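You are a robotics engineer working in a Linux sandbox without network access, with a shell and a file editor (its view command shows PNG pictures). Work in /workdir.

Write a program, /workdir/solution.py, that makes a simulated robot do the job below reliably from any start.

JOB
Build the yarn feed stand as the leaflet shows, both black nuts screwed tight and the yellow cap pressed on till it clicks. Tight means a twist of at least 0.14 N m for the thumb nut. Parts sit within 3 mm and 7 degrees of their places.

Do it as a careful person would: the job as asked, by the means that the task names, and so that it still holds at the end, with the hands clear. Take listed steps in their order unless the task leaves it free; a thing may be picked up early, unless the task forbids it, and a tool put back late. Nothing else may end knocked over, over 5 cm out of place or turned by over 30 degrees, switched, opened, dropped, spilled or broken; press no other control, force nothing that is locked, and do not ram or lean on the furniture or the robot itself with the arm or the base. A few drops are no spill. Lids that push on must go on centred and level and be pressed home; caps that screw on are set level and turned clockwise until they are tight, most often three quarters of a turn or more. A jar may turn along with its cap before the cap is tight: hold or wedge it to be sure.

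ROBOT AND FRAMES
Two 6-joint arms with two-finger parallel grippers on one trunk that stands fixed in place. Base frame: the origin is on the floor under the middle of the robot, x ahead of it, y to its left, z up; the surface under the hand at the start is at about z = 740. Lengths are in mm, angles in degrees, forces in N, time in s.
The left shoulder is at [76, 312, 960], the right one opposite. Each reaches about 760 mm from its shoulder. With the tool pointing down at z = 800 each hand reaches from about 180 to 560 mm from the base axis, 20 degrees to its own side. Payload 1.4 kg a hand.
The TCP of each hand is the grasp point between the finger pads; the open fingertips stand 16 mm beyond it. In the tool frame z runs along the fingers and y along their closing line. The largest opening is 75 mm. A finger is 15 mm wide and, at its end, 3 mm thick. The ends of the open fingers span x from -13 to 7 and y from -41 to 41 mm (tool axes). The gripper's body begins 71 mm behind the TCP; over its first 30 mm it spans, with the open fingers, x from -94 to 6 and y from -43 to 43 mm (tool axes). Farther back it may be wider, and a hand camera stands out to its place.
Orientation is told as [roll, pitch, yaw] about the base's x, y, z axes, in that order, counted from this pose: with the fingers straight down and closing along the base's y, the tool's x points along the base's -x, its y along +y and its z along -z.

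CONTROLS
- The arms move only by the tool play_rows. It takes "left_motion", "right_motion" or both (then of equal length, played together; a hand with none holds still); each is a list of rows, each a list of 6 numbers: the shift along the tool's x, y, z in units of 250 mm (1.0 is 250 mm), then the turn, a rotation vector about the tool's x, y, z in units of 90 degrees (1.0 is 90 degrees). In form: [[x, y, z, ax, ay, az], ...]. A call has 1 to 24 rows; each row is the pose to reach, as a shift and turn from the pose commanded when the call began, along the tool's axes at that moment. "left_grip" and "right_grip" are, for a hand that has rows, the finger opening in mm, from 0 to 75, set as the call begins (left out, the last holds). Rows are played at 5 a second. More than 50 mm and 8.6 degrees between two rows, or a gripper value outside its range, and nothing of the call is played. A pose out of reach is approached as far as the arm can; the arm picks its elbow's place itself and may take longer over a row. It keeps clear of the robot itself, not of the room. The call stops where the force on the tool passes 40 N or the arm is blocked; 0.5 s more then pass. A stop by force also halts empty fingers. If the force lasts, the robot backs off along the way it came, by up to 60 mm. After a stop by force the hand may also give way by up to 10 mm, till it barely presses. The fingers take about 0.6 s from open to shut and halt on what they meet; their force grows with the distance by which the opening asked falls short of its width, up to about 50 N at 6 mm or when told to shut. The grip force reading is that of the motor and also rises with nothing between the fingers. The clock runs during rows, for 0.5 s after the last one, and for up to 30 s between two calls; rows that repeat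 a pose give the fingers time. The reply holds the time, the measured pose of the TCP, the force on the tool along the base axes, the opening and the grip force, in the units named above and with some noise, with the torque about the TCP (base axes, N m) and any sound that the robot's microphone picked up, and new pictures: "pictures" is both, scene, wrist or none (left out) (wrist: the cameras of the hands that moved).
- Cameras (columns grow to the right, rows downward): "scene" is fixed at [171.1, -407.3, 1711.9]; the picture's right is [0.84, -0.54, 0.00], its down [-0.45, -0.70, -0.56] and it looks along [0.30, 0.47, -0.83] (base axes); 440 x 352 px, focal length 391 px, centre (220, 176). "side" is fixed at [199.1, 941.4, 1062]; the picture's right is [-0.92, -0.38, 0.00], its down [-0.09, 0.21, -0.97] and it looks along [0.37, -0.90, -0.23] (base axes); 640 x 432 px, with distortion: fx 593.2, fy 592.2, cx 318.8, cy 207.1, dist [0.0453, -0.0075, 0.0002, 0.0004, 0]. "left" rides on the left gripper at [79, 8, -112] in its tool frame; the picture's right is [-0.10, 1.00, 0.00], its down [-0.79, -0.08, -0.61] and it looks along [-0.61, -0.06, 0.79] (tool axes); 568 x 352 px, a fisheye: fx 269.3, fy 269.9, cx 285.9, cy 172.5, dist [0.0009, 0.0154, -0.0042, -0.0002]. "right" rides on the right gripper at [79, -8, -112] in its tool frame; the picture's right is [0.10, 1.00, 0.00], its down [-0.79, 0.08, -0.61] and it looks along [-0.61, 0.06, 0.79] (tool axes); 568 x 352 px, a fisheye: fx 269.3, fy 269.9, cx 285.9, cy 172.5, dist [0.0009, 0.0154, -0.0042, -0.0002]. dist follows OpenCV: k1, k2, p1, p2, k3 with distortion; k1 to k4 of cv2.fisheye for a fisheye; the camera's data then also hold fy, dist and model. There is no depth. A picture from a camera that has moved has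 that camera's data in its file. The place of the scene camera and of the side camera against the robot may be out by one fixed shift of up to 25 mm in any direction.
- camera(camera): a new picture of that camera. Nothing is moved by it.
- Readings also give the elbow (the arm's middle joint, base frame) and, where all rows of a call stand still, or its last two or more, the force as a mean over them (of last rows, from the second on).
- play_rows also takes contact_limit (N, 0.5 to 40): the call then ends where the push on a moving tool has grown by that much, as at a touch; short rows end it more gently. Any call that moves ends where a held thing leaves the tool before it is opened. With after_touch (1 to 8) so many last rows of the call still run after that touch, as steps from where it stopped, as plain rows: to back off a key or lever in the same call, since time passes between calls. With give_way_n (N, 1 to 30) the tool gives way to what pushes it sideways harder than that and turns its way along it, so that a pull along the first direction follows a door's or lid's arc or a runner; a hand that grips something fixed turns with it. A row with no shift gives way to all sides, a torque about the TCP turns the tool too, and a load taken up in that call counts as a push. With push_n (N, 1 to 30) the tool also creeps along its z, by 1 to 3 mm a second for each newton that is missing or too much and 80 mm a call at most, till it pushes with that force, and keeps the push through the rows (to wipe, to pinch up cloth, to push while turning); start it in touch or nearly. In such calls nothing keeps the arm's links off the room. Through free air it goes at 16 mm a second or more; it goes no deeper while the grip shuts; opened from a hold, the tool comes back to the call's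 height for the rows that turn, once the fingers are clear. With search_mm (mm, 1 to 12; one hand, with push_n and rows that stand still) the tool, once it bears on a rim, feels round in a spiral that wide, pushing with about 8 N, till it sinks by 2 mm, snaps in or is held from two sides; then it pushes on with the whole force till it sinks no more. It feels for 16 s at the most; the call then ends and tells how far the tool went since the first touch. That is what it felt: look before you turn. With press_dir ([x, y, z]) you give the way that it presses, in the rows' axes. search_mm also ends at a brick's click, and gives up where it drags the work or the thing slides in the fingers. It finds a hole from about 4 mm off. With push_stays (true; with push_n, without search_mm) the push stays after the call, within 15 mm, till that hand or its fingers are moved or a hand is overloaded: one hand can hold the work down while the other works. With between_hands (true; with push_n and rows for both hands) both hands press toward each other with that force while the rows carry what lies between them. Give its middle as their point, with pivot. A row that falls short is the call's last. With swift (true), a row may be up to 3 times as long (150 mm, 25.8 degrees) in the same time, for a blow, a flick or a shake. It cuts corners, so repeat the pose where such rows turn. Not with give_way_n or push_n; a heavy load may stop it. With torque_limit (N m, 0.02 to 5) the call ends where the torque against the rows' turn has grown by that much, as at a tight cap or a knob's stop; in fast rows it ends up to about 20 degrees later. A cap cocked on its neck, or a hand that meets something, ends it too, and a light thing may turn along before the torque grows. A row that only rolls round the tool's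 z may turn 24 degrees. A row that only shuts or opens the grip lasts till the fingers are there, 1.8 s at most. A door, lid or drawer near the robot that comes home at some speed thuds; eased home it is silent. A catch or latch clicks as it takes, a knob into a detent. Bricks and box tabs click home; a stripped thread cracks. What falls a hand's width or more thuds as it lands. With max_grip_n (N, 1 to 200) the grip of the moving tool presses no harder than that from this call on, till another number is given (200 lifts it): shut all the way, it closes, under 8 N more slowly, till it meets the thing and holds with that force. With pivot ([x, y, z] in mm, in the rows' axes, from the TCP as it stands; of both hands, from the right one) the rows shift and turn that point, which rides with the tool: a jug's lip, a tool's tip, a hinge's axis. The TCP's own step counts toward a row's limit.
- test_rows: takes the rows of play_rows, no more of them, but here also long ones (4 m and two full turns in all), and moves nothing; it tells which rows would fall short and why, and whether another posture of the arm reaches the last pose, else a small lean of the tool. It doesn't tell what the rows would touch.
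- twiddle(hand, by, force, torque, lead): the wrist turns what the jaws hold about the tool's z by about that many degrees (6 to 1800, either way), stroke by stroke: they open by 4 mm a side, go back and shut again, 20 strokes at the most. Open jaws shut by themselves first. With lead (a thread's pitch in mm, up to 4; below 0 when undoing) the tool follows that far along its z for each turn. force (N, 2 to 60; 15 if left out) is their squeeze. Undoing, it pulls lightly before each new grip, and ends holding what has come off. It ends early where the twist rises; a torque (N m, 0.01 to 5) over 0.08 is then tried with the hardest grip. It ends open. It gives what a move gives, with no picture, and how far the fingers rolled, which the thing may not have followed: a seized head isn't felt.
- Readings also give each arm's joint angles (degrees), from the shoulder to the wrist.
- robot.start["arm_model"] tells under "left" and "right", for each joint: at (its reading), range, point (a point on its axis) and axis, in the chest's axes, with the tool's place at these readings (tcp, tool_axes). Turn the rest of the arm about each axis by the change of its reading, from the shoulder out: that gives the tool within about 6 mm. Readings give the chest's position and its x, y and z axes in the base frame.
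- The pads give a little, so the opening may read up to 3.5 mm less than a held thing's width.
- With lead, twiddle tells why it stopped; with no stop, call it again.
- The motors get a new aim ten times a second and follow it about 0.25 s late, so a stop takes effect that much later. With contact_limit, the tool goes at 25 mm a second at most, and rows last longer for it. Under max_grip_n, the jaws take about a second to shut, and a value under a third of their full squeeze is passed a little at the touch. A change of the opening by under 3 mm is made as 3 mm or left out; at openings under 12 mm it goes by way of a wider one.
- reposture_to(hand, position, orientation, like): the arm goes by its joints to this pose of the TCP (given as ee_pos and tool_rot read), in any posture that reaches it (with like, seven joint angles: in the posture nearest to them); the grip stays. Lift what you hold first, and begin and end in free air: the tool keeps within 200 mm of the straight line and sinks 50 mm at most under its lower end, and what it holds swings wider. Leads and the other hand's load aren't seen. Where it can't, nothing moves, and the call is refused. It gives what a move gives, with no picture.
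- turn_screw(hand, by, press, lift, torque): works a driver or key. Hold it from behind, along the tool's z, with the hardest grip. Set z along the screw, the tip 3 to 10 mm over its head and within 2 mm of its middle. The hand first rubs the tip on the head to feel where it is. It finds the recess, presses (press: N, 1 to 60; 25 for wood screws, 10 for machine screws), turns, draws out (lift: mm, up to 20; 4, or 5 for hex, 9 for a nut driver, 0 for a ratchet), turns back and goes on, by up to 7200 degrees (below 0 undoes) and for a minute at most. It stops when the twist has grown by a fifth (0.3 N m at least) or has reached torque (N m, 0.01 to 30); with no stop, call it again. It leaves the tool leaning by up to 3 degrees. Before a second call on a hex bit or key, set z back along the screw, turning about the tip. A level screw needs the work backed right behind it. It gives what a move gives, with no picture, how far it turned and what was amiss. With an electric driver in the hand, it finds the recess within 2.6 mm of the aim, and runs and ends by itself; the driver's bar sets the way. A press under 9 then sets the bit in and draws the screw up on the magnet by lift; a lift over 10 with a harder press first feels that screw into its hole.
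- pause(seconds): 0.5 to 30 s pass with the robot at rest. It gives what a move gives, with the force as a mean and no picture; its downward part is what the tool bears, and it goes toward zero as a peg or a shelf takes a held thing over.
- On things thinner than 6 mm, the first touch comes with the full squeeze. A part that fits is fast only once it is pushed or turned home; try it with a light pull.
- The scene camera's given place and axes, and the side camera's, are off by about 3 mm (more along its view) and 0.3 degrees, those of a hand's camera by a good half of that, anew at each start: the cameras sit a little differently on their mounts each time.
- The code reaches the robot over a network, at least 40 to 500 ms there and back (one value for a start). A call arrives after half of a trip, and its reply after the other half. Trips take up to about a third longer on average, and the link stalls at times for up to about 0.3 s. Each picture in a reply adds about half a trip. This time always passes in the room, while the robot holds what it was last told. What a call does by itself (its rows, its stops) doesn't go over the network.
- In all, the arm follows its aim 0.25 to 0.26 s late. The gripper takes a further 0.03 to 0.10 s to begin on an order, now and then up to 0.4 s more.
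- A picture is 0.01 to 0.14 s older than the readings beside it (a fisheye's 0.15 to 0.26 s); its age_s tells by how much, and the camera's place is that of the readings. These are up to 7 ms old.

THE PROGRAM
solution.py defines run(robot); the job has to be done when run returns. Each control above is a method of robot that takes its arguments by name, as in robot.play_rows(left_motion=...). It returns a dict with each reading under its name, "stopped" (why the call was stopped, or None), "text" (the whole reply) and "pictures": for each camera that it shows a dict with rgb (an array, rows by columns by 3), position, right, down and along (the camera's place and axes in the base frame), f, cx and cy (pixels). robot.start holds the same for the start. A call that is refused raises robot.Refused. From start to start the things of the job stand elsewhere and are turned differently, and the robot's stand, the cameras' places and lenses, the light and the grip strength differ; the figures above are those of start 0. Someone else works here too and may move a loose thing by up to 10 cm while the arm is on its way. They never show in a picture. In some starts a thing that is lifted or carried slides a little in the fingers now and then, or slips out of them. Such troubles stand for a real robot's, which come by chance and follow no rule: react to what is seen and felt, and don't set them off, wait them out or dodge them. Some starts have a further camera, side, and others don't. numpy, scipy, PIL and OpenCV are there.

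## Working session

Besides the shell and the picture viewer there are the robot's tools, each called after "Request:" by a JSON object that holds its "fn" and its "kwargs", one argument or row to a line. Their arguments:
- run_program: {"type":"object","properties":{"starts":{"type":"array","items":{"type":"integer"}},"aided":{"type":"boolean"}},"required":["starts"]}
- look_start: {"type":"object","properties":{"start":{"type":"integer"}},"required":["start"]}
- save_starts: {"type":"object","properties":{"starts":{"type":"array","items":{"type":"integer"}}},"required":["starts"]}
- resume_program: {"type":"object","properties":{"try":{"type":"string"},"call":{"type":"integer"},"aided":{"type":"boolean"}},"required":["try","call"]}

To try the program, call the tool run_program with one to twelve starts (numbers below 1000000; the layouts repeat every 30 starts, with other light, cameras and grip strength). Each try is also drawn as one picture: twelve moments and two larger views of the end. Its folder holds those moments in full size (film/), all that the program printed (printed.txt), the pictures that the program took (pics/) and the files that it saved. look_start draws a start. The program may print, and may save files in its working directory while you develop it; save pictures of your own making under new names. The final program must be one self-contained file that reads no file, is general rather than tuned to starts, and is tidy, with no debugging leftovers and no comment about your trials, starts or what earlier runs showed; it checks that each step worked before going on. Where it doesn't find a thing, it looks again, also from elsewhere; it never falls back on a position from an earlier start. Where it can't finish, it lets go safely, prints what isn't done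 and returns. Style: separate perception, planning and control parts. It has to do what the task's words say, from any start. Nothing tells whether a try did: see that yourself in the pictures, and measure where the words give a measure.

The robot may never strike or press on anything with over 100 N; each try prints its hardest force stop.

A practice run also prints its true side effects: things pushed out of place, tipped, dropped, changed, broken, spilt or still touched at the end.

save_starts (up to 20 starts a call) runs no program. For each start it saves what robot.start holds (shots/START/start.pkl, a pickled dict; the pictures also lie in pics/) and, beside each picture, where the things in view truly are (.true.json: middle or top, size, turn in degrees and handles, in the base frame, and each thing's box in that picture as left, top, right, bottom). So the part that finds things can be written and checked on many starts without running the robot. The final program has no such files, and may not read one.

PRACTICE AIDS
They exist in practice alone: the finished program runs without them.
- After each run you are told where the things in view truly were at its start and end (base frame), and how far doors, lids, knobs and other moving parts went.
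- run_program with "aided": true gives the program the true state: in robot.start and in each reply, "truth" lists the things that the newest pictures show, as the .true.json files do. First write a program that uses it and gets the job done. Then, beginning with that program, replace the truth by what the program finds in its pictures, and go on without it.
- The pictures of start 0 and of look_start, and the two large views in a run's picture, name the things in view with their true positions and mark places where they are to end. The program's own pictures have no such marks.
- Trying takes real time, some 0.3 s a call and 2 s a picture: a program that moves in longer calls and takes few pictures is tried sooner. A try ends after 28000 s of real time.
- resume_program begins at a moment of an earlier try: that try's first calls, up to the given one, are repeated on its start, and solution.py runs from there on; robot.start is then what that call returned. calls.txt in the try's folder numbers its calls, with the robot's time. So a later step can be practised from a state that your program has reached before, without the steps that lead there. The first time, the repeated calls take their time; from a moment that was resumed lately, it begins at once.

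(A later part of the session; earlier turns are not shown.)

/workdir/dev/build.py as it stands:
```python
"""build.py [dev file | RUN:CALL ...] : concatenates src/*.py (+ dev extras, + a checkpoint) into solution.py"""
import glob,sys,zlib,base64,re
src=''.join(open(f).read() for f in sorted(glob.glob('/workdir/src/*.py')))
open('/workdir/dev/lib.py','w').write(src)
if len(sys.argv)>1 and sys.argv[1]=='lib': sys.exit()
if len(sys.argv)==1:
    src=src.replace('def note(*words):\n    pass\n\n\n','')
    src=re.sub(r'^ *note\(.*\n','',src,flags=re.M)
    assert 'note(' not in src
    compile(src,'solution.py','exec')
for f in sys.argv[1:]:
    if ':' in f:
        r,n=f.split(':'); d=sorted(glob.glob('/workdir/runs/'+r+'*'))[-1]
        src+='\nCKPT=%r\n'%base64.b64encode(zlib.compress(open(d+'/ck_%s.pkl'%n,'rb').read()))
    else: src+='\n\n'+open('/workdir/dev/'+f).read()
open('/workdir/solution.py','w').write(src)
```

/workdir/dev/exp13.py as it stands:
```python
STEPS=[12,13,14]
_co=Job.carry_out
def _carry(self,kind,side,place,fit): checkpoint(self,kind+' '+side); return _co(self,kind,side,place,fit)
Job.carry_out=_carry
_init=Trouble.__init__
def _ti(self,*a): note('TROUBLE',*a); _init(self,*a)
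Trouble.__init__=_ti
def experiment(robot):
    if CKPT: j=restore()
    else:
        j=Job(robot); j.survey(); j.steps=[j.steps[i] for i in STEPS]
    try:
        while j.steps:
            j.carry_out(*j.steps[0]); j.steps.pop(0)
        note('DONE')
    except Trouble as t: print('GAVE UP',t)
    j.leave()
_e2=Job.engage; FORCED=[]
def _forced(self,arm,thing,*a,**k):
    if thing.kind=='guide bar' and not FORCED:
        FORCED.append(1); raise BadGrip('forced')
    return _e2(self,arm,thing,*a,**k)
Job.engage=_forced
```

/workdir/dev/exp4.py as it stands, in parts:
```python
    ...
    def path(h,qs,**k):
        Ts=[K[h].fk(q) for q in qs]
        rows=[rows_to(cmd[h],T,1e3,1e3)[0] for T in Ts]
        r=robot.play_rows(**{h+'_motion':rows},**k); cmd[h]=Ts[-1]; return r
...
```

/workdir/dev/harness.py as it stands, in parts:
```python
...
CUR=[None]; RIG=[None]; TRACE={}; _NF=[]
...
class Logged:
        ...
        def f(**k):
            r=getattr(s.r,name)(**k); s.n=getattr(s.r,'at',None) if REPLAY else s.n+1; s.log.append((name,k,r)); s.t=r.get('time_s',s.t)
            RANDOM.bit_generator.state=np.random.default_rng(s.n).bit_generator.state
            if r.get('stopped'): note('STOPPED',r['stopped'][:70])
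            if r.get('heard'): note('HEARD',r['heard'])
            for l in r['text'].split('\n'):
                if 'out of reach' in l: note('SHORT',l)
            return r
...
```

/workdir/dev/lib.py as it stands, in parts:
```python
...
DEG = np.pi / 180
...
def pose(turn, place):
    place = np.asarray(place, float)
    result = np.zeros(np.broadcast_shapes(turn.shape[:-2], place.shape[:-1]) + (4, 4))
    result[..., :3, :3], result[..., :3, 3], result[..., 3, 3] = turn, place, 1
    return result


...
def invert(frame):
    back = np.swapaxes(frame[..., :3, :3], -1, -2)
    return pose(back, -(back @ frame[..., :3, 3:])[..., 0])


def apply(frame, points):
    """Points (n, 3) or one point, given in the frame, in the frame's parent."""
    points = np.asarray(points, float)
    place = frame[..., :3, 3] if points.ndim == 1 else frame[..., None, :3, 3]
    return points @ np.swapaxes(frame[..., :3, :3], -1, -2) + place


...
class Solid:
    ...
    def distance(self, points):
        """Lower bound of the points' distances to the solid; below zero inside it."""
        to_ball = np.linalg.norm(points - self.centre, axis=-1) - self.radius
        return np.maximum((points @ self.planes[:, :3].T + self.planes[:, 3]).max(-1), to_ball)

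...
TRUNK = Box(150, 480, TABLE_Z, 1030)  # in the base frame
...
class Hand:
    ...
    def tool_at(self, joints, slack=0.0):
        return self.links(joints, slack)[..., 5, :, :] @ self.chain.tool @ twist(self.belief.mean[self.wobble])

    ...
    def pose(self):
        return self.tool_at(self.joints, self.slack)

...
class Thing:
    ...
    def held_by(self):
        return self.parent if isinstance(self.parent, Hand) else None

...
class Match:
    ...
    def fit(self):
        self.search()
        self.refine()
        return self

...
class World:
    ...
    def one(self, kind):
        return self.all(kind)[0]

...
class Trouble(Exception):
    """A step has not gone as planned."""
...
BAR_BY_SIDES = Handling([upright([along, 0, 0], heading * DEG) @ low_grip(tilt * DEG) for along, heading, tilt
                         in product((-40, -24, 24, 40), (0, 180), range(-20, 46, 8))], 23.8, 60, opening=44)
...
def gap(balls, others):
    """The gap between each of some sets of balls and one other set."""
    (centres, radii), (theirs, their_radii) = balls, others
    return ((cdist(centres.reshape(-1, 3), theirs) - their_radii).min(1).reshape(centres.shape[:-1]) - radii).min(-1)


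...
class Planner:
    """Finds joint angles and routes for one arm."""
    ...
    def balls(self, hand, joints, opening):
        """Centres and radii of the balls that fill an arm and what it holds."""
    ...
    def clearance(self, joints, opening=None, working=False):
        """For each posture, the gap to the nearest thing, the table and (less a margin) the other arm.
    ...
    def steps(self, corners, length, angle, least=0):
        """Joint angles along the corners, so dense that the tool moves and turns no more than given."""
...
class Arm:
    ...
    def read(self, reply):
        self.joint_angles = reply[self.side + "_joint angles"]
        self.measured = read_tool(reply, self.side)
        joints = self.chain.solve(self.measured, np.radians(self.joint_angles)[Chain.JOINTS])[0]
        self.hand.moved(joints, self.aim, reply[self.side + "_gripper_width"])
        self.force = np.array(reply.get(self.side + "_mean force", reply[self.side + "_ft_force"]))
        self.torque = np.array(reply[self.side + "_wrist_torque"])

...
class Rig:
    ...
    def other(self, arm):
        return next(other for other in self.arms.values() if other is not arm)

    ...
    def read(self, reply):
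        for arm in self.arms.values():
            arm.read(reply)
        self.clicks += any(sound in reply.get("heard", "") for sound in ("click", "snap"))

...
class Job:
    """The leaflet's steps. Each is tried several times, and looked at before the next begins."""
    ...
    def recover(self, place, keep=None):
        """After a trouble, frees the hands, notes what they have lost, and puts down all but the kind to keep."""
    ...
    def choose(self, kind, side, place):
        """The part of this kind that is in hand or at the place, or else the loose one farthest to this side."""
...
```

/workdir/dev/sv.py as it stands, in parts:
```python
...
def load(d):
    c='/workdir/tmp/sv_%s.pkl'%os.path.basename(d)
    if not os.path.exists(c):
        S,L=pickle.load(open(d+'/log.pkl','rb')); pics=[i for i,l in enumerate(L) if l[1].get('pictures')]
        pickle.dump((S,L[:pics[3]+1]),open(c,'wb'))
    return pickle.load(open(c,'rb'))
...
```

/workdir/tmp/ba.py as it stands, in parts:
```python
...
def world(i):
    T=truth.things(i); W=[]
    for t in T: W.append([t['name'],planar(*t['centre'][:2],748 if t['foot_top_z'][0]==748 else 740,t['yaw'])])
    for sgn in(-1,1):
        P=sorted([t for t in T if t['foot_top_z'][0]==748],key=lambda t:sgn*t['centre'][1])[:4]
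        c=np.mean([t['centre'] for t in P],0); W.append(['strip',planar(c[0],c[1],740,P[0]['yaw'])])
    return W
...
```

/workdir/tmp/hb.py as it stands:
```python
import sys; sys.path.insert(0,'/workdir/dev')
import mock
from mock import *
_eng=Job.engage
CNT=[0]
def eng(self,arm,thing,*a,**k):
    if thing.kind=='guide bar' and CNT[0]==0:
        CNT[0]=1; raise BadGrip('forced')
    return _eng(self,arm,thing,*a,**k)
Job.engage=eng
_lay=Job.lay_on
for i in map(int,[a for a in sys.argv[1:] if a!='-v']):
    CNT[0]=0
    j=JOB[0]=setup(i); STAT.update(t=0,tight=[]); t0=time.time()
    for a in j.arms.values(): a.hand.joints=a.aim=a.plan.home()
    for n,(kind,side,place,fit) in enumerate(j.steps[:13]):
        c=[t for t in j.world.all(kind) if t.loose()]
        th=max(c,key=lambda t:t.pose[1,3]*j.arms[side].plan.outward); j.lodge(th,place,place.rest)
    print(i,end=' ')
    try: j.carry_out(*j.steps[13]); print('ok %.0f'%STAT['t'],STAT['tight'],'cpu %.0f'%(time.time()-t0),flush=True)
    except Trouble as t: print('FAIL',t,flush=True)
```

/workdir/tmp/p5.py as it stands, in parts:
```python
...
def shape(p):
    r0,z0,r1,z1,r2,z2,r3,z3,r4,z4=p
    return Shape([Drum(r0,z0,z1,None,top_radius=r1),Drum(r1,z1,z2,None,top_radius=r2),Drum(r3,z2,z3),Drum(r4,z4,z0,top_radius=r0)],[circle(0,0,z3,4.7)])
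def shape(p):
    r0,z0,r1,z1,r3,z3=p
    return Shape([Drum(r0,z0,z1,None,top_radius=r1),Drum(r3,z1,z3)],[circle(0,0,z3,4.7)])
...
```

```bash
cd /workdir && grep -n "^TRUNK" src/*.py; cat > tmp/hb6.py <<'EOF'
import sys; sys.path.insert(0,'/workdir/dev')
import mock
from mock import *
np.set_printoptions(precision=0,suppress=True,linewidth=200)
def why(self,q):
    out={}
    c,r=self.balls(self.hand,q[None],self.hand.opening); c=c[0]
    for t in self.world.things:
        if t.known:
            d=(np.min([s.distance(apply(invert(t.pose),c)) for s in t.shape.solids],axis=0)-r).min()
            if d<45: out[t.kind]=round(d)
    th,tr=self.balls(self.other,self.other.joints,self.other.opening)
    d=TRUNK.distance(c)-r; out['trunk']=round(d.min()),c[d.argmin()]
    out['arm']=round(float(gap((c,r),(th[tr>0],tr[tr>0])))); return out
_p=Job.pass_on
def p(self,giver,*a):
    t=_p(self,giver,*a)
    if a[1] is BAR_BY_SIDES: print(why(giver.plan,giver.hand.joints),giver.hand.pose[:3,3],giver.hand.pose[:3,2]*100,self.world.one('guide bar').pose[:3,3]); raise Trouble('x')
    return t
Job.pass_on=p
Job.carry_out=lambda s,kind,side,place,fit:(suppress_(lambda:fit(s.choose(kind,side,place),place)),suppress_(lambda:s.recover(place)))
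def suppress_(f):
    with suppress(Trouble): f()
exec(open('tmp/hb.py').read().split('from mock import *')[1])
EOF
python3 tmp/hb6.py 0 3 4 2 2>&1 | cut -c1-220
```

```text
src/b_models.py:129:TRUNK = Box(150, 480, TABLE_Z, 1030)  # in the base frame
0 {'trunk': (2, array([ 194., -176., 1053.])), 'arm': 88} [410.  -5. 956.] [64. 77. -0.] [447.  93. 949.]
ok 85 [] cpu 6
3 {'guide bar': 39, 'trunk': (-9, array([ 183., -110., 1053.])), 'arm': 40} [385.  81. 896.] [65. 76. -4.] [451.  90. 901.]
ok 98 [] cpu 8
4 {'trunk': (-2, array([ 190., -163., 1052.])), 'arm': 44} [362.  56. 956.] [34. 94. -0.] [438.  97. 951.]
ok 89 [] cpu 6
2 {'guide bar': 43, 'trunk': (61, array([ 245., -239., 1133.])), 'arm': 93} [425. -13. 957.] [35. 94. -0.] [441. 100. 950.]
ok 84 [] cpu 7
```

```bash
cd /workdir && python3 dev/build.py harness.py exp13.py
```

```text
(no output)
```

Request:
{"fn": "run_program", "kwargs": {
  "starts": [333,346,353,334,343,357,331],
  "aided": true
}}

```text
start 333: the program ran to its end; ended at 494 s after 210 calls; force stops 0; side effects: none; picture: runs/033_start333/film.png
truly, at the start (base frame, mm): feed stand base middle [515.0, 32.0, 779.0], turned -93.0 degrees; tension disc middle [352.0, 301.0, 752.0], turned -114.0 degrees; wax ring middle [308.0, 200.0, 754.0], turned -114.0 degrees; brass weight middle [374.0, 352.0, 753.0], turned -114.0 degrees; cone seat middle [488.0, 266.0, 745.0], turned -65.0 degrees; yarn cone middle [556.0, -343.0, 785.0], turned -125.0 degrees; tension disc middle [371.0, -209.0, 752.0], turned -90.0 degrees; wax ring middle [372.0, -99.0, 754.0], turned -90.0 degrees; brass weight middle [371.0, -264.0, 753.0], turned -90.0 degrees; cone seat middle [512.0, -198.0, 745.0], turned -74.0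 degrees; yarn cone middle [645.0, 280.0, 785.0], turned -72.0 degrees; square mast middle [694.0, -180.0, 837.0], turned -104.0 degrees; guide bar middle [513.0, 423.0, 747.0], turned -101.0 degrees; thumb nut middle [330.0, 251.0, 754.0], turned -114.0 degrees; thumb nut middle [372.0, -154.0, 754.0], turned -90.0 degrees; mast cap middle [573.0, -274.0, 748.0], turned -76.0 degrees
truly, at the end (base frame, mm): feed stand base middle [515.0, 32.0, 779.0], turned -93.0 degrees; tension disc middle [352.0, 301.0, 752.0], turned -114.0 degrees; wax ring middle [308.0, 200.0, 754.0], turned -114.0 degrees; brass weight middle [374.0, 352.0, 753.0], turned -114.0 degrees; cone seat middle [488.0, 266.0, 745.0], turned -65.0 degrees; yarn cone middle [556.0, -343.0, 785.0], turned -125.0 degrees; tension disc middle [371.0, -209.0, 752.0], turned -90.0 degrees; wax ring middle [372.0, -99.0, 754.0], turned -90.0 degrees; brass weight middle [371.0, -264.0, 753.0], turned -90.0 degrees; cone seat middle [512.0, -198.0, 745.0], turned -74.0 degrees; yarn cone middle [645.0, 280.0, 785.0], turned -72.0 degrees; square mast middle [550.0, 30.0, 845.0], turned -92.0 degrees; guide bar middle [550.0, 30.0, 921.0], turned -92.0 degrees; thumb nut middle [330.0, 251.0, 754.0], turned -114.0 degrees; thumb nut middle [372.0, -154.0, 754.0], turned -90.0 degrees; mast cap middle [550.0, 30.0, 936.0], turned -39.0 degrees
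guide bar: forced
guide bar: the left arm did not finish a move: stopped in row 6 (left hand): the held thing left the tool; the commanded pose is now the measured one

start 346: the program ran to its end; ended at 434 s after 170 calls; force stops 0; side effects: none; picture: runs/033_start346/film.png
truly, at the start (base frame, mm): feed stand base middle [516.0, 29.0, 779.0], turned -94.0 degrees; tension disc middle [404.0, 350.0, 752.0], turned -84.0 degrees; wax ring middle [416.0, 240.0, 754.0], turned -84.0 degrees; brass weight middle [398.0, 404.0, 753.0], turned -84.0 degrees; cone seat middle [643.0, 148.0, 745.0], turned -89.0 degrees; yarn cone middle [626.0, -297.0, 785.0], turned -124.0 degrees; tension disc middle [443.0, -286.0, 752.0], turned -111.0 degrees; wax ring middle [484.0, -184.0, 754.0], turned -111.0 degrees; brass weight middle [423.0, -337.0, 753.0], turned -111.0 degrees; cone seat middle [567.0, -171.0, 745.0], turned -102.0 degrees; yarn cone middle [640.0, 276.0, 785.0], turned -74.0 degrees; square mast middle [674.0, -140.0, 837.0], turned -115.0 degrees; guide bar middle [537.0, 385.0, 747.0], turned -76.0 degrees; thumb nut middle [410.0, 295.0, 754.0], turned -84.0 degrees; thumb nut middle [464.0, -235.0, 754.0], turned -111.0 degrees; mast cap middle [555.0, -280.0, 748.0], turned -80.0 degrees
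truly, at the end (base frame, mm): feed stand base middle [516.0, 29.0, 779.0], turned -94.0 degrees; tension disc middle [404.0, 350.0, 752.0], turned -84.0 degrees; wax ring middle [416.0, 240.0, 754.0], turned -84.0 degrees; brass weight middle [398.0, 404.0, 753.0], turned -84.0 degrees; cone seat middle [643.0, 148.0, 745.0], turned -89.0 degrees; yarn cone middle [626.0, -297.0, 785.0], turned -124.0 degrees; tension disc middle [443.0, -286.0, 752.0], turned -111.0 degrees; wax ring middle [484.0, -184.0, 754.0], turned -111.0 degrees; brass weight middle [423.0, -337.0, 753.0], turned -111.0 degrees; cone seat middle [567.0, -171.0, 745.0], turned -102.0 degrees; yarn cone middle [640.0, 276.0, 785.0], turned -74.0 degrees; square mast middle [550.0, 27.0, 845.0], turned -94.0 degrees; guide bar middle [550.0, 27.0, 921.0], turned -94.0 degrees; thumb nut middle [410.0, 295.0, 754.0], turned -84.0 degrees; thumb nut middle [464.0, -235.0, 754.0], turned -111.0 degrees; mast cap middle [550.0, 27.0, 936.0], turned -45.0 degrees
guide bar: forced

start 353: the program ran to its end; ended at 467 s after 191 calls; force stops 0; side effects: none; picture: runs/033_start353/film.png
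truly, at the start (base frame, mm): feed stand base middle [543.0, 31.0, 779.0], turned -89.0 degrees; tension disc middle [379.0, 241.0, 752.0], turned -74.0 degrees; wax ring middle [409.0, 135.0, 754.0], turned -74.0 degrees; brass weight middle [364.0, 294.0, 753.0], turned -74.0 degrees; cone seat middle [508.0, 219.0, 745.0], turned -88.0 degrees; yarn cone middle [649.0, -313.0, 785.0], turned -123.0 degrees; tension disc middle [407.0, -173.0, 752.0], turned -89.0 degrees; wax ring middle [405.0, -63.0, 754.0], turned -89.0 degrees; brass weight middle [409.0, -228.0, 753.0], turned -89.0 degrees; cone seat middle [482.0, -151.0, 745.0], turned -93.0 degrees; yarn cone middle [600.0, 305.0, 785.0], turned -84.0 degrees; square mast middle [752.0, -119.0, 837.0], turned -81.0 degrees; guide bar middle [515.0, 404.0, 747.0], turned -101.0 degrees; thumb nut middle [394.0, 188.0, 754.0], turned -74.0 degrees; thumb nut middle [406.0, -118.0, 754.0], turned -89.0 degrees; mast cap middle [680.0, -235.0, 748.0], turned -109.0 degrees
truly, at the end (base frame, mm): feed stand base middle [543.0, 31.0, 779.0], turned -89.0 degrees; tension disc middle [379.0, 241.0, 752.0], turned -74.0 degrees; wax ring middle [409.0, 135.0, 754.0], turned -74.0 degrees; brass weight middle [364.0, 294.0, 753.0], turned -74.0 degrees; cone seat middle [508.0, 219.0, 745.0], turned -88.0 degrees; yarn cone middle [649.0, -313.0, 785.0], turned -123.0 degrees; tension disc middle [407.0, -173.0, 752.0], turned -89.0 degrees; wax ring middle [405.0, -63.0, 754.0], turned -89.0 degrees; brass weight middle [409.0, -228.0, 753.0], turned -89.0 degrees; cone seat middle [482.0, -151.0, 745.0], turned -93.0 degrees; yarn cone middle [600.0, 305.0, 785.0], turned -84.0 degrees; square mast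 middle [578.0, 31.0, 845.0], turned -89.0 degrees; guide bar middle [578.0, 31.0, 921.0], turned 90.0 degrees; thumb nut middle [394.0, 188.0, 754.0], turned -74.0 degrees; thumb nut middle [406.0, -118.0, 754.0], turned -89.0 degrees; mast cap middle [578.0, 31.0, 936.0], turned -80.0 degrees
guide bar: forced

start 334: the program ran to its end; ended at 668 s after 244 calls; force stops 0; side effects: none; picture: runs/033_start334/film.png
truly, at the start (base frame, mm): feed stand base middle [499.0, 24.0, 779.0], turned -88.0 degrees; tension disc middle [372.0, 319.0, 752.0], turned -62.0 degrees; wax ring middle [423.0, 222.0, 754.0], turned -62.0 degrees; brass weight middle [346.0, 368.0, 753.0], turned -62.0 degrees; cone seat middle [515.0, 226.0, 745.0], turned -75.0 degrees; yarn cone middle [669.0, -241.0, 785.0], turned -95.0 degrees; tension disc middle [380.0, -273.0, 752.0], turned -88.0 degrees; wax ring middle [375.0, -163.0, 754.0], turned -88.0 degrees; brass weight middle [382.0, -328.0, 753.0], turned -88.0 degrees; cone seat middle [507.0, -185.0, 745.0], turned -89.0 degrees; yarn cone middle [643.0, 162.0, 785.0], turned -123.0 degrees; square mast middle [688.0, -140.0, 837.0], turned -61.0 degrees; guide bar middle [545.0, 419.0, 747.0], turned -103.0 degrees; thumb nut middle [397.0, 270.0, 754.0], turned -62.0 degrees; thumb nut middle [377.0, -218.0, 754.0], turned -88.0 degrees; mast cap middle [474.0, -297.0, 748.0], turned -128.0 degrees
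truly, at the end (base frame, mm): feed stand base middle [499.0, 24.0, 779.0], turned -88.0 degrees; tension disc middle [372.0, 319.0, 752.0], turned -62.0 degrees; wax ring middle [423.0, 222.0, 754.0], turned -62.0 degrees; brass weight middle [346.0, 368.0, 753.0], turned -62.0 degrees; cone seat middle [597.0, 247.0, 745.0], turned -74.0 degrees; yarn cone middle [669.0, -241.0, 785.0], turned -95.0 degrees; tension disc middle [380.0, -273.0, 752.0], turned -88.0 degrees; wax ring middle [375.0, -163.0, 754.0], turned -88.0 degrees; brass weight middle [382.0, -328.0, 753.0], turned -88.0 degrees; cone seat middle [507.0, -185.0, 745.0], turned -89.0 degrees; yarn cone middle [643.0, 162.0, 785.0], turned -123.0 degrees; square mast middle [534.0, 25.0, 845.0], turned -88.0 degrees; guide bar middle [534.0, 25.0, 921.0], turned 92.0 degrees; thumb nut middle [397.0, 270.0, 754.0], turned -62.0 degrees; thumb nut middle [377.0, -218.0, 754.0], turned -88.0 degrees; mast cap middle [534.0, 25.0, 936.0], turned -103.0 degrees
guide bar: forced
cap: the cap does not go on

start 343: the program ran to its end; ended at 317 s after 106 calls; force stops 0; side effects: fs bar is still touched; picture: runs/033_start343/film.png
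truly, at the start (base frame, mm): feed stand base middle [507.0, 27.0, 779.0], turned -89.0 degrees; tension disc middle [388.0, 336.0, 752.0], turned -87.0 degrees; wax ring middle [393.0, 226.0, 754.0], turned -87.0 degrees; brass weight middle [385.0, 391.0, 753.0], turned -87.0 degrees; cone seat middle [513.0, 251.0, 745.0], turned -98.0 degrees; yarn cone middle [706.0, -261.0, 785.0], turned -66.0 degrees; tension disc middle [365.0, -177.0, 752.0], turned -98.0 degrees; wax ring middle [379.0, -67.0, 754.0], turned -98.0 degrees; brass weight middle [358.0, -231.0, 753.0], turned -98.0 degrees; cone seat middle [662.0, -42.0, 745.0], turned -81.0 degrees; yarn cone middle [637.0, 234.0, 785.0], turned -75.0 degrees; square mast middle [677.0, -131.0, 837.0], turned -75.0 degrees; guide bar middle [575.0, 393.0, 747.0], turned -89.0 degrees; thumb nut middle [390.0, 281.0, 754.0], turned -87.0 degrees; thumb nut middle [372.0, -122.0, 754.0], turned -98.0 degrees; mast cap middle [505.0, -285.0, 748.0], turned -64.0 degrees
truly, at the end (base frame, mm): feed stand base middle [507.0, 27.0, 779.0], turned -89.0 degrees; tension disc middle [374.0, 336.0, 752.0], turned -95.0 degrees; wax ring middle [355.0, 227.0, 754.0], turned -100.0 degrees; brass weight middle [379.0, 390.0, 753.0], turned -96.0 degrees; cone seat middle [451.0, 285.0, 745.0], turned -39.0 degrees; yarn cone middle [706.0, -261.0, 785.0], turned -66.0 degrees; tension disc middle [365.0, -177.0, 752.0], turned -98.0 degrees; wax ring middle [379.0, -67.0, 754.0], turned -98.0 degrees; brass weight middle [358.0, -231.0, 753.0], turned -98.0 degrees; cone seat middle [662.0, -42.0, 745.0], turned -81.0 degrees; yarn cone middle [637.0, 234.0, 785.0], turned -75.0 degrees; square mast middle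 [542.0, 28.0, 846.0], turned -89.0 degrees; guide bar middle [319.0, -301.0, 970.0], turned 1.0 degrees; thumb nut middle [363.0, 282.0, 754.0], turned -97.0 degrees; thumb nut middle [372.0, -122.0, 754.0], turned -98.0 degrees; mast cap middle [505.0, -285.0, 748.0], turned -64.0 degrees
guide bar: the guide bar cannot be brought to its place with this grip
guide bar: the guide bar cannot be brought to its place with this grip
guide bar: the guide bar cannot be brought to its place with this grip
guide bar: the guide bar cannot be brought to its place with this grip
guide bar: the guide bar cannot be brought to its place with this grip
guide bar: the guide bar cannot be brought to its place with this grip
guide bar: the guide bar cannot be brought to its place with this grip
guide bar: the guide bar cannot be brought to its place with this grip
guide bar: the guide bar cannot be brought to its place with this grip
guide bar: the guide bar cannot be brought to its place with this grip
guide bar: the guide bar cannot be brought to its place with this grip
guide bar: the guide bar cannot be brought to its place with this grip
GAVE UP the guide bar could not be fitted

start 357: the program ran to its end; ended at 1002 s after 383 calls; force stops 0; side effects: none; picture: runs/033_start357/film.png
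truly, at the start (base frame, mm): feed stand base middle [504.0, 36.0, 779.0], turned -88.0 degrees; tension disc middle [367.0, 271.0, 752.0], turned -91.0 degrees; wax ring middle [365.0, 161.0, 754.0], turned -91.0 degrees; brass weight middle [368.0, 326.0, 753.0], turned -91.0 degrees; cone seat middle [500.0, 231.0, 745.0], turned -77.0 degrees; yarn cone middle [683.0, -293.0, 785.0], turned -129.0 degrees; tension disc middle [441.0, -292.0, 752.0], turned -91.0 degrees; wax ring middle [443.0, -182.0, 754.0], turned -91.0 degrees; brass weight middle [440.0, -347.0, 753.0], turned -91.0 degrees; cone seat middle [582.0, -192.0, 745.0], turned -90.0 degrees; yarn cone middle [631.0, 208.0, 785.0], turned -91.0 degrees; square mast middle [676.0, -137.0, 837.0], turned -111.0 degrees; guide bar middle [579.0, 378.0, 747.0], turned -80.0 degrees; thumb nut middle [366.0, 216.0, 754.0], turned -91.0 degrees; thumb nut middle [442.0, -237.0, 754.0], turned -91.0 degrees; mast cap middle [516.0, -289.0, 748.0], turned -92.0 degrees
truly, at the end (base frame, mm): feed stand base middle [504.0, 36.0, 779.0], turned -88.0 degrees; tension disc middle [367.0, 271.0, 752.0], turned -91.0 degrees; wax ring middle [365.0, 161.0, 754.0], turned -91.0 degrees; brass weight middle [368.0, 326.0, 753.0], turned -91.0 degrees; cone seat middle [500.0, 231.0, 745.0], turned -77.0 degrees; yarn cone middle [683.0, -293.0, 785.0], turned -129.0 degrees; tension disc middle [441.0, -292.0, 752.0], turned -91.0 degrees; wax ring middle [443.0, -182.0, 754.0], turned -91.0 degrees; brass weight middle [440.0, -347.0, 753.0], turned -91.0 degrees; cone seat middle [582.0, -192.0, 745.0], turned -90.0 degrees; yarn cone middle [631.0, 208.0, 785.0], turned -91.0 degrees; square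 mast middle [539.0, 37.0, 845.0], turned -88.0 degrees; guide bar middle [539.0, 36.0, 921.0], turned -88.0 degrees; thumb nut middle [366.0, 216.0, 754.0], turned -91.0 degrees; thumb nut middle [442.0, -237.0, 754.0], turned -91.0 degrees; mast cap middle [539.0, 37.0, 936.0], turned -61.0 degrees
mast: the mast has not gone on
mast: the mast has not gone on
mast: the mast has not gone on
mast: the mast has not gone on
mast: the mast has not gone on
mast: the mast has not gone on
mast: the mast has not gone on
mast: the mast has not gone on
guide bar: forced

start 331: the program ran to its end; ended at 589 s after 214 calls; force stops 0; side effects: none; picture: runs/033_start331/film.png
truly, at the start (base frame, mm): feed stand base middle [491.0, 25.0, 779.0], turned -92.0 degrees; tension disc middle [358.0, 319.0, 752.0], turned -79.0 degrees; wax ring middle [379.0, 211.0, 754.0], turned -79.0 degrees; brass weight middle [348.0, 373.0, 753.0], turned -79.0 degrees; cone seat middle [493.0, 231.0, 745.0], turned -91.0 degrees; yarn cone middle [620.0, -274.0, 785.0], turned -99.0 degrees; tension disc middle [408.0, -264.0, 752.0], turned -62.0 degrees; wax ring middle [357.0, -167.0, 754.0], turned -62.0 degrees; brass weight middle [434.0, -313.0, 753.0], turned -62.0 degrees; cone seat middle [613.0, -163.0, 745.0], turned -92.0 degrees; yarn cone middle [637.0, 242.0, 785.0], turned -100.0 degrees; square mast middle [712.0, -121.0, 837.0], turned -114.0 degrees; guide bar middle [574.0, 415.0, 747.0], turned -118.0 degrees; thumb nut middle [368.0, 265.0, 754.0], turned -79.0 degrees; thumb nut middle [383.0, -216.0, 754.0], turned -62.0 degrees; mast cap middle [530.0, -228.0, 748.0], turned -91.0 degrees
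truly, at the end (base frame, mm): feed stand base middle [491.0, 25.0, 779.0], turned -92.0 degrees; tension disc middle [358.0, 319.0, 752.0], turned -79.0 degrees; wax ring middle [379.0, 211.0, 754.0], turned -79.0 degrees; brass weight middle [348.0, 373.0, 753.0], turned -79.0 degrees; cone seat middle [493.0, 231.0, 745.0], turned -91.0 degrees; yarn cone middle [620.0, -274.0, 785.0], turned -99.0 degrees; tension disc middle [408.0, -264.0, 752.0], turned -62.0 degrees; wax ring middle [357.0, -167.0, 754.0], turned -62.0 degrees; brass weight middle [434.0, -313.0, 753.0], turned -62.0 degrees; cone seat middle [613.0, -163.0, 745.0], turned -92.0 degrees; yarn cone middle [637.0, 242.0, 785.0], turned -100.0 degrees; square mast middle [526.0, 23.0, 845.0], turned -92.0 degrees; guide bar middle [525.0, 23.0, 921.0], turned 88.0 degrees; thumb nut middle [368.0, 265.0, 754.0], turned -79.0 degrees; thumb nut middle [383.0, -216.0, 754.0], turned -62.0 degrees; mast cap middle [526.0, 23.0, 936.0], turned -64.0 degrees
guide bar: forced
```

```bash
cd /workdir; sed -n '/checkpoint guide bar left/,$p' runs/033_start343/notes.txt | cut -c1-150 | head -40; echo; sed -n '/forced/,$p' runs/033_start333/notes.txt | cut -c1-150 | head -16
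```

```text
[51 117] checkpoint guide bar left
[51 117] taker [np.float64(2.3), np.float64(inf)]
[51 117] plan left guide bar 36
[58 139] take guide bar [2.38 3.92 2.47]
[60 144] take guide bar [3.19 1.25 1.3 ]
[62 149] take guide bar [1.25 1.   1.25]
[65 155]   shut True 23.4 [39.23  0.84 -7.31]
[67 159]   lifted [-1.73 -1.4  18.43] [-0.44  0.33  0.41]
[67 159] meeting [420. 180. 950.] -20 [-35.    -4.     6.45  -1.57   0.    -0.  ]
[71 179] shifted right strip [  4.2  24.7   0.1   0.    0.  -10.2] 0.23 16
[71 179] shifted right guide bar [-4.7 -0.4 -0.1  0.1 -3.1 -0.2] 0.36 14
[71 179] shifted right wax ring [-42.6   3.2   0.    0.    0.    0. ] 0.15 1
[71 179] shifted right tension disc [-17.7   1.2   0.    0.    0.    0. ] 0.25 16
[71 179] shifted right thumb nut [-30.1   2.4   0.    0.    0.    0. ] 0.19 17
[71 179] held guide bar True True [ 42.81   0.2  -12.91] 23.4 1.0
[73 183] LOST cone seat [531. 239. 740.]
[73 183] LOST cap [ 504. -298.  740.]
[73 183] FOUND cone seat [472. 273. 740.]
[73 183]   reach [  0.15  -0.37 -25.13] [0.5  0.18 0.18]
[75 188]   reach [-0.12  1.54 -0.1 ] [-0.02 -0.17  0.16]
[76 191]   shut 12.9
[79 195] shifted left guide bar [-24.8  -0.5   0.   -0.1  -1.    0.3] 0.55 9
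[79 195] held guide bar True True [12.21  6.36  1.25] 12.9 1.26
[79 195] TROUBLE the guide bar cannot be brought to its place with this grip
[81 199] TROUBLE the hands cannot pass on the guide bar with this grip
[81 199] TROUBLE the guide bar cannot be brought to its place with this grip
[83 208] TROUBLE the hands cannot pass on the guide bar with this grip
[83 208] TROUBLE the guide bar cannot be brought to its place with this grip
[85 217] TROUBLE the hands cannot pass on the guide bar with this grip
[85 217] TROUBLE the guide bar cannot be brought to its place with this grip
[87 226] TROUBLE the hands cannot pass on the guide bar with this grip
[87 226] TROUBLE the guide bar cannot be brought to its place with this grip
[89 234] TROUBLE the hands cannot pass on the guide bar with this grip
[89 234] TROUBLE the guide bar cannot be brought to its place with this grip
[91 243] TROUBLE the hands cannot pass on the guide bar with this grip
[91 243] TROUBLE the guide bar cannot be brought to its place with this grip
[93 251] TROUBLE the hands cannot pass on the guide bar with this grip
[93 251] TROUBLE the guide bar cannot be brought to its place with this grip
[95 260] TROUBLE the hands cannot pass on the guide bar with this grip
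[95 260] TROUBLE the guide bar cannot be brought to its place with this grip

[82 198] TROUBLE forced
[86 204] meeting [420.  60. 950.] -60 [21.86  0.   17.43  0.    2.79  0.  ]
[91 222] held guide bar True True [ 45.51   6.64 -31.58] 12.7 0.98
[93 226]   reach [  0.1    1.   -24.81] [-0.55  0.19  0.01]
[95 230]   reach [0.32 0.82 0.97] [-0.34  0.34 -0.06]
[96 231]   shut 23.5
[102 241] held guide bar True True [26.26 -0.17  8.36] 23.5 0.76
[107 260] held guide bar True True [26.25 -0.19  8.49] 23.5 0.7
[109 267] set down [-0.59 -2.87  1.13] 0.5
[113 272] taker [np.float64(0.8)]
[113 272] plan left guide bar 4
[117 282] take guide bar [-0.62  1.02 -0.01]
[120 287]   shut True 23.5 [19.37 -0.43 18.15]
[121 289] STOPPED stopped in row 6 (left hand): the held thing left the tool; the comman
[123 291] TROUBLE the left arm did not finish a move: stopped in row 6 (left hand): the held thing left the tool; the commanded pose is now the measur
[125 293] LOST guide bar [351. 100. 759.]
```

```bash
cd /workdir && sed -n '1,/checkpoint guide bar left/p' runs/033_start357/notes.txt | cut -c1-130 | awk 'NR<62 || NR>150' | head -100
```

```text
[12 28] checkpoint mast right
[12 28] taker [np.float64(2.2), np.float64(9.5)]
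[12 28] plan right mast 55
[17 41] take mast [ 5.83 -2.68  1.49]
[19 46] take mast [ 3.84 -1.69  0.84]
[21 51] take mast [ 1.32 -0.8   0.75]
[23 53]   shut True 17.6 [97.51  0.27 69.1 ]
[24 55]   lifted [0.02 0.78 7.9 ] [-0.07 -0.27  0.05]
[27 61]   lifted [ 1.59 -0.17 27.81] [-0.2  -0.58  0.43]
[28 63]   lifted [ 0.16  1.86 38.24] [-0.17 -0.3  -0.01]
[31 70] FOUND block [616. -41. 740.]
[31 70] held mast True True [100.27  -0.39  68.65] 17.6 1.49
[33 75] held mast True True [99.85 -0.73 68.67] 17.6 0.54
[35 81]    entered? [-0.25  0.52] 1.7 1.4 [-2.16 -0.95  1.08]
[37 88]    entered? [-0.34  0.48] 1.9 1.5 [-0.64 -0.2   2.69]
[39 95]    entered? [-0.43  0.54] 1.3 1.5 [-0.39 -0.32  2.06]
[41 100] held mast True True [99.54 -0.5  67.69] 17.6 0.48
[42 105]    entered? [0.21 0.81] 0.9 0.9 [-3.2 -2.8 -0.7]
[44 111]    entered? [-0.15  0.56] 1.0 0.7 [-3.96 -4.02  1.16]
[45 117]    entered? [0.51 1.29] 0.6 0.6 [-1.2 -0.9  2. ]
[48 124] held mast True True [99.62 -0.56 66.33] 17.6 0.47
[49 128]    entered? [0.36 0.15] 0.4 0.4 [-3.9 -3.8 -1.1]
[50 134]    entered? [1.01 1.12] 0.8 0.8 [-2.1 -2.7  1.8]
[51 140]    entered? [1.3  1.67] 0.6 0.6 [-1.7 -1.   1.8]
[53 144] held mast True True [99.93 -0.51 65.67] 17.6 0.49
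[54 149]    entered? [0.16 0.28] 0.1 0.1 [-2.3 -2.1  1.1]
[55 154]    entered? [-2.24 -1.5 ] 0.6 0.6 [-4.  -3.2  0.4]
[56 160]    entered? [-1.1  -0.27] 0.4 0.4 [-4.  -3.6  0.8]
[59 166] held mast True True [99.43 -0.56 65.2 ] 17.6 0.59
[60 171]    entered? [-0.37  0.14] -0.6 -0.6 [-3.1 -2.8  1.3]
[61 176]    entered? [0.02 0.61] -0.2 -0.2 [-3.3 -2.   1.5]
[62 182]    entered? [0.42 1.14] -0.3 -0.3 [-4.6 -1.8  2. ]
[64 186] held mast True True [100.12  -0.45  64.88] 17.6 0.49
[65 191]    entered? [-0.51 -0.  ] -0.5 -0.5 [-2.5 -2.5 -0.3]
[66 196]    entered? [-2.72 -1.5 ] -0.4 -0.4 [-0.5  0.7  1. ]
[67 202]    entered? [-1.01 -0.26] -0.1 -0.1 [0.3 0.6 1.9]
[70 210] held mast True True [102.42  -0.51  63.5 ] 17.6 1.61
[72 216] shifted left cone seat [-0.8  0.1  0.   0.   0.   0. ] 0.71 16
[72 216] held mast True True [102.57  -0.38  65.01] 17.6 0.52
[74 221]    entered? [-0.15 -0.17] 2.2 1.9 [-2.5  -1.74  0.03]
[76 228]    entered? [-0.14 -0.07] 2.4 2.0 [-1.86 -1.33  1.82]
[78 235]    entered? [-0.32 -0.08] 1.9 2.0 [-3.49 -3.34  1.17]
[80 241] held mast True True [104.32  -0.33  66.12] 17.6 0.52
[82 246]    entered? [-0.17 -0.18] 3.6 4.1 [-1.04 -0.82 -0.8 ]
[83 248]    lower [-1.93 -0.62 24.36] [-4.88 -3.29  3.62]
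[84 254]    rub [-1.36  0.14 24.94] [-1.  -0.5  3.5]
[86 256] held mast True True [104.69  -0.34  65.27] 17.6 0.74
[86 256] check on [-0.47 -0.17 25.81]
[86 256] TROUBLE the mast has not gone on
[94 272] held mast True True [105.21  -0.3   65.28] 17.6 1.43
[96 277] held mast True True [105.52   0.01  64.07] 17.6 0.54
[98 282]    entered? [-0.36  0.07] 4.2 4.1 [-2.69 -2.06 -0.47]
[99 285]    lower [-1.17  1.09 24.44] [-2.42 -1.02  3.97]
[100 291]    rub [-0.69  1.82 25.12] [-2.4 -1.8  3.4]
[102 293] held mast True True [106.89  -0.21  62.41] 17.6 0.47
[102 293] check on [-0.58 -0.31 25.43]
[102 293] TROUBLE the mast has not gone on
[110 309] held mast True True [106.48  -0.19  62.13] 17.6 1.43
[112 314] held mast True True [106.42  -0.28  61.2 ] 17.6 0.53
[114 320]    entered? [-0.47  0.04] 3.8 3.3 [-2.93 -1.64  0.28]
[115 322]    lower [-0.1   0.95 25.12] [-3.17 -1.01  4.99]
```

View /workdir/runs/033_start343/film.png

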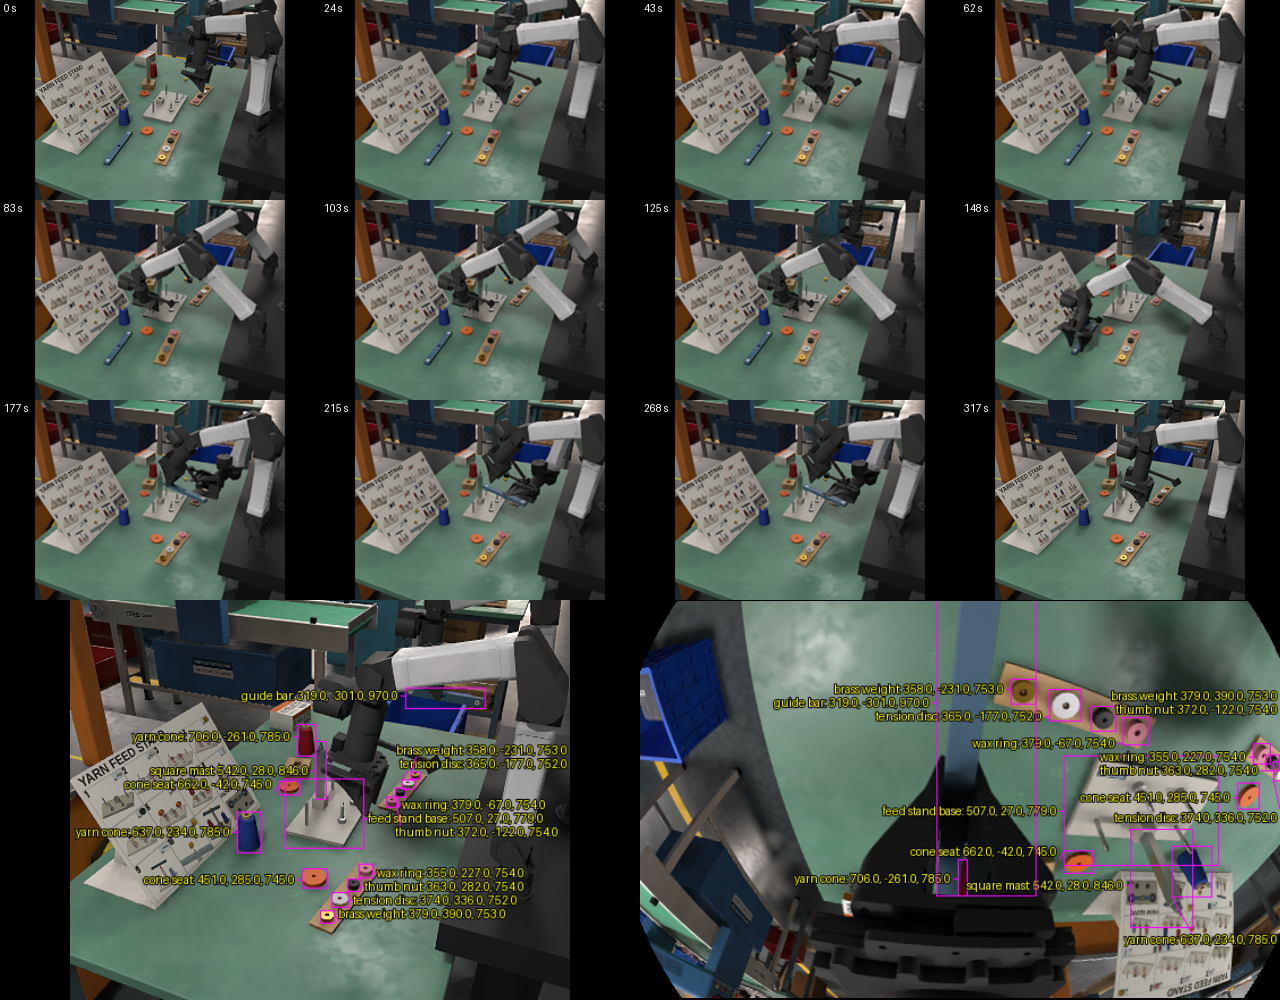

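```bash
cd /workdir && cat > tmp/dbgr.py <<'EOF'
_rt=Planner.route
def _r(self,goal):
    c=_rt(self,goal)
    bar=self.world.one('guide bar')
    if bar.held_by() is self.hand and CUR[0].n==67:
        p=self.steps([self.hand.joints,*c],12,4*DEG)
        print('route',CUR[0].n,self.hand.side,np.degrees([self.hand.joints,*c]).round(),self.hand.opening)
        for q in p[::3]:
            f=self.hand.tool_at(q)@invert(self.hand.pose)@bar.pose
            print(self.hand.tool_at(q)[:3,3].round(),'ends',apply(f,(105,0,0)).round(),apply(f,(-105,0,0)).round(),'cl %.0f'%self.clearance(q[None])[0])
    return c
Planner.route=_r
EOF
PRE="$(cat tmp/dbgr.py)" python3 dev/ov.py 033_start343 51 71 75 79 2>&1 | grep -v share | tail -42; python3 - <<'EOF'
import pickle,numpy as np
S,L=pickle.load(open('/workdir/runs/033_start343/log.pkl','rb'))
for n in range(65,80):
    r=L[n-1][2]; t={x['name']:x for x in r.get('truth',[])} if L[n-1][1].get('pictures') else {}
    print(n,[ (k,len(v) if isinstance(v,list) else v) for k,v in L[n-1][1].items()],r['left_ee_pos'],r['left_gripper_width'],r['left_ft_force'],[t['guide bar'][k] for k in('centre','yaw','tilt')] if 'guide bar' in t else '')
EOF
```

```text
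route 67 left [[ -6.  70.  43.  60. 123.  72.]
 [ -6.  70.  43.  60. 123.  72.]
 [ 17.   7. 106.  33.  89.   1.]
 [ 17.   7. 106.  33.  89.   1.]] 23.4
[598. 387. 780.] ends [618. 453. 760.] [559. 252. 772.] cl 20
[596. 360. 804.] ends [625. 421. 782.] [538. 231. 801.] cl 42
[591. 333. 827.] ends [629. 389. 803.] [514. 215. 828.] cl 63
[583. 308. 849.] ends [628. 357. 824.] [489. 202. 853.] cl 80
[572. 284. 870.] ends [624. 324. 844.] [462. 194. 876.] cl 74
[558. 261. 890.] ends [616. 293. 864.] [436. 190. 895.] cl 62
[542. 239. 908.] ends [605. 261. 883.] [410. 189. 912.] cl 69
[524. 220. 925.] ends [590. 231. 901.] [385. 192. 926.] cl 107
[504. 202. 939.] ends [572. 203. 917.] [363. 197. 936.] cl 118
[483. 186. 952.] ends [550. 176. 932.] [343. 204. 944.] cl 119
[461. 172. 963.] ends [527. 151. 946.] [326. 212. 949.] cl 117
guide bar: the guide bar cannot be brought to its place with this grip
65 [('pictures', 'wrist'), ('left_motion', 2)] [581.7, 406.4, 751.0] 23.4 [-4.2, -0.7, 4.5] [[564.0, 337.0, 747.0], -101.0, 0]
66 [('left_motion', 7)] [579.7, 405.9, 767.9] 23.4 [1.4, 0.0, -3.1] 
67 [('left_motion', 4)] [580.0, 407.2, 769.7] 23.4 [-5.9, 0.3, -1.1] 
68 [('left_motion', 20)] [439.6, 180.0, 956.4] 23.4 [3.2, 0.0, 0.1] 
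69 [('right_motion', 24)] [439.2, 179.8, 956.1] 23.4 [3.3, -0.9, -0.1] 
70 [('right_motion', 18)] [439.0, 179.7, 956.0] 23.4 [3.5, -1.6, -0.5] 
71 [('pictures', 'wrist'), ('left_motion', 2), ('right_motion', 2)] [438.9, 179.6, 956.0] 23.4 [2.5, -0.5, -0.8] [[371.0, 197.0, 954.0], 162.0, 2]
72 [('right_motion', 7)] [438.7, 179.6, 955.9] 23.4 [2.6, -0.1, -1.0] 
73 [('pictures', 'wrist'), ('left_motion', 2), ('right_motion', 2)] [438.6, 179.5, 955.9] 23.4 [2.5, -0.3, -0.6] [[370.0, 197.0, 954.0], 162.0, 2]
74 [('right_motion', 6)] [438.4, 179.2, 955.7] 23.4 [1.7, -0.3, -1.0] 
75 [('pictures', 'wrist'), ('left_motion', 2), ('right_motion', 2)] [438.3, 179.2, 955.7] 23.4 [2.8, -1.1, -0.4] [[370.0, 197.0, 954.0], 162.0, 3]
76 [('max_grip_n', 60), ('right_grip', 0.0), ('right_motion', 2)] [438.2, 179.4, 955.4] 23.4 [3.1, 0.9, -1.0] 
77 [('left_grip', 44.0), ('left_motion', 2)] [438.6, 179.2, 955.7] 44.6 [2.3, -0.3, -0.6] 
78 [('left_motion', 7)] [414.8, 187.7, 986.0] 44.6 [0.6, 0.0, -2.2] 
79 [('pictures', 'wrist'), ('left_motion', 2), ('right_motion', 2)] [414.8, 187.6, 986.2] 44.6 [-0.2, -0.5, -1.9] [[370.0, 197.0, 939.0], 162.0, 3]
```

```bash
cd /workdir && python3 - <<'EOF'
import pickle,numpy as np
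S,L=pickle.load(open('/workdir/runs/033_start343/log.pkl','rb'))
for n in range(45,74):
    r=L[n-1][2]; T=r.get('truth',[]) if L[n-1][1].get('pictures') else []
    print(n,round(r['time_s']),[ len(v) if isinstance(v,list) else v for k,v in L[n-1][1].items()],r['left_ee_pos'],r['left_tool_rot'],r.get('heard',''),[(x['name'][:5],x['centre'][:2],x['yaw']) for x in T if x['name'] in('guide bar','cone seat','wax ring') and x['centre'][1]>100])
EOF
python3 dev/ov.py 033_start343 51 56 62 65 71 2>&1 | grep "guide\|seat"
```

```text
45 108 [6] [498.1, 181.0, 824.7] [-31.4, 2.5, 0.2]  []
46 110 [4] [498.1, 181.0, 824.7] [-31.4, 2.5, 0.2]  []
47 111 ['wrist', 2, 2] [498.1, 181.0, 824.7] [-31.4, 2.5, 0.2]  [('wax r', [393.0, 226.0], -87.0), ('cone ', [513.0, 251.0], -98.0), ('guide', [575.0, 393.0], -89.0)]
48 113 [3] [498.2, 180.9, 824.7] [-31.4, 2.5, 0.2]  []
49 114 [60.0, 2] [498.2, 180.9, 824.6] [-31.4, 2.5, 0.2]  []
50 116 [6] [498.3, 180.9, 824.6] [-31.4, 2.5, 0.2]  []
51 117 ['wrist', 2, 2] [498.3, 180.8, 824.6] [-31.4, 2.5, 0.2]  [('wax r', [393.0, 226.0], -87.0), ('cone ', [513.0, 251.0], -98.0), ('guide', [575.0, 393.0], -89.0)]
52 125 [23] [498.5, 180.7, 824.5] [-31.4, 2.5, 0.2]  []
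53 126 [54.0, 2] [498.6, 180.4, 824.6] [-31.4, 2.5, 0.1]  []
54 132 [24] [563.1, 364.6, 802.5] [3.0, -19.5, 64.6]  []
55 134 [6] [571.0, 407.0, 809.4] [1.3, -28.9, 78.0]  []
56 135 ['wrist', 2] [571.1, 407.1, 809.4] [1.3, -28.9, 78.0]  [('wax r', [393.0, 226.0], -87.0), ('cone ', [513.0, 251.0], -98.0), ('guide', [579.0, 334.0], -89.0)]
57 138 [13] [578.8, 406.1, 753.9] [4.2, -32.9, 77.8]  []
58 139 ['wrist', 2] [578.9, 406.1, 753.9] [4.2, -32.9, 77.8]  [('wax r', [393.0, 226.0], -87.0), ('cone ', [513.0, 251.0], -98.0), ('guide', [579.0, 334.0], -89.0)]
59 143 [14] [581.8, 405.0, 754.1] [4.2, -33.1, 77.9]  []
60 144 ['wrist', 2] [581.8, 405.0, 754.2] [4.2, -33.1, 77.9]  [('wax r', [393.0, 226.0], -87.0), ('cone ', [513.0, 251.0], -98.0), ('guide', [579.0, 334.0], -89.0)]
61 148 [14] [581.9, 405.5, 755.5] [4.1, -33.0, 77.7]  []
62 149 ['wrist', 2] [582.0, 405.4, 755.5] [4.1, -33.0, 77.7]  [('wax r', [393.0, 226.0], -87.0), ('cone ', [513.0, 251.0], -98.0), ('guide', [579.0, 334.0], -89.0)]
63 152 [12] [580.0, 405.3, 751.1] [4.6, -32.9, 77.6]  []
64 154 [60, 0.0, 2] [581.5, 405.9, 751.1] [4.2, -33.2, 77.9]  []
65 155 ['wrist', 2] [581.7, 406.4, 751.0] [4.2, -33.3, 77.9]  [('wax r', [355.0, 227.0], -100.0), ('cone ', [451.0, 285.0], -39.0), ('guide', [564.0, 337.0], -101.0)]
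66 158 [7] [579.7, 405.9, 767.9] [4.5, -33.3, 77.7]  []
67 159 [4] [580.0, 407.2, 769.7] [4.9, -33.1, 77.6]  []
68 166 [20] [439.6, 180.0, 956.4] [-1.8, -33.7, -15.8]  []
69 173 [24] [439.2, 179.8, 956.1] [-1.8, -33.7, -15.9]  []
70 178 [18] [439.0, 179.7, 956.0] [-1.8, -33.7, -15.9]  []
71 179 ['wrist', 2, 2] [438.9, 179.6, 956.0] [-1.8, -33.7, -15.9]  [('wax r', [355.0, 227.0], -100.0), ('cone ', [451.0, 285.0], -39.0), ('guide', [371.0, 197.0], 162.0)]
72 182 [7] [438.7, 179.6, 955.9] [-1.8, -33.7, -15.9]  []
73 183 ['wrist', 2, 2] [438.6, 179.5, 955.9] [-1.8, -33.7, -15.9]  [('wax r', [355.0, 227.0], -100.0), ('cone ', [451.0, 285.0], -39.0), ('guide', [370.0, 197.0], 162.0)]
56 left guide bar share 0.53 0.65 len 506 sur 5 moved [-0.7 -2.5 -0.   0.   0.  -0.2]
62 left guide bar share 0.54 0.69 len 578 sur 2 moved [-0.2 -0.2  0.   0.   0.  -0. ]
65 left guide bar share 0.49 0.94 len 328 sur 19 moved [-12.8   2.6  -0.1  -0.4   2.   -0.6]
71 left cone seat share 0.98 1.00 len 76 sur 3 moved [ 0. -0.  0.  0.  0.  0.]
71 left guide bar share 0.58 0.74 len 328 sur 3 moved [-1.  -0.2 -0.7 -0.6  1.2 -0.1]
71 right guide bar share 0.91 1.00 len 280 sur 5 moved [-4.7 -0.4 -0.1  0.1 -3.1 -0.2]
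71 left guide bar share 0.64 0.72 len 331 sur 7 moved [-1.8  0.5  0.2  0.1  0.4  0.5]
```

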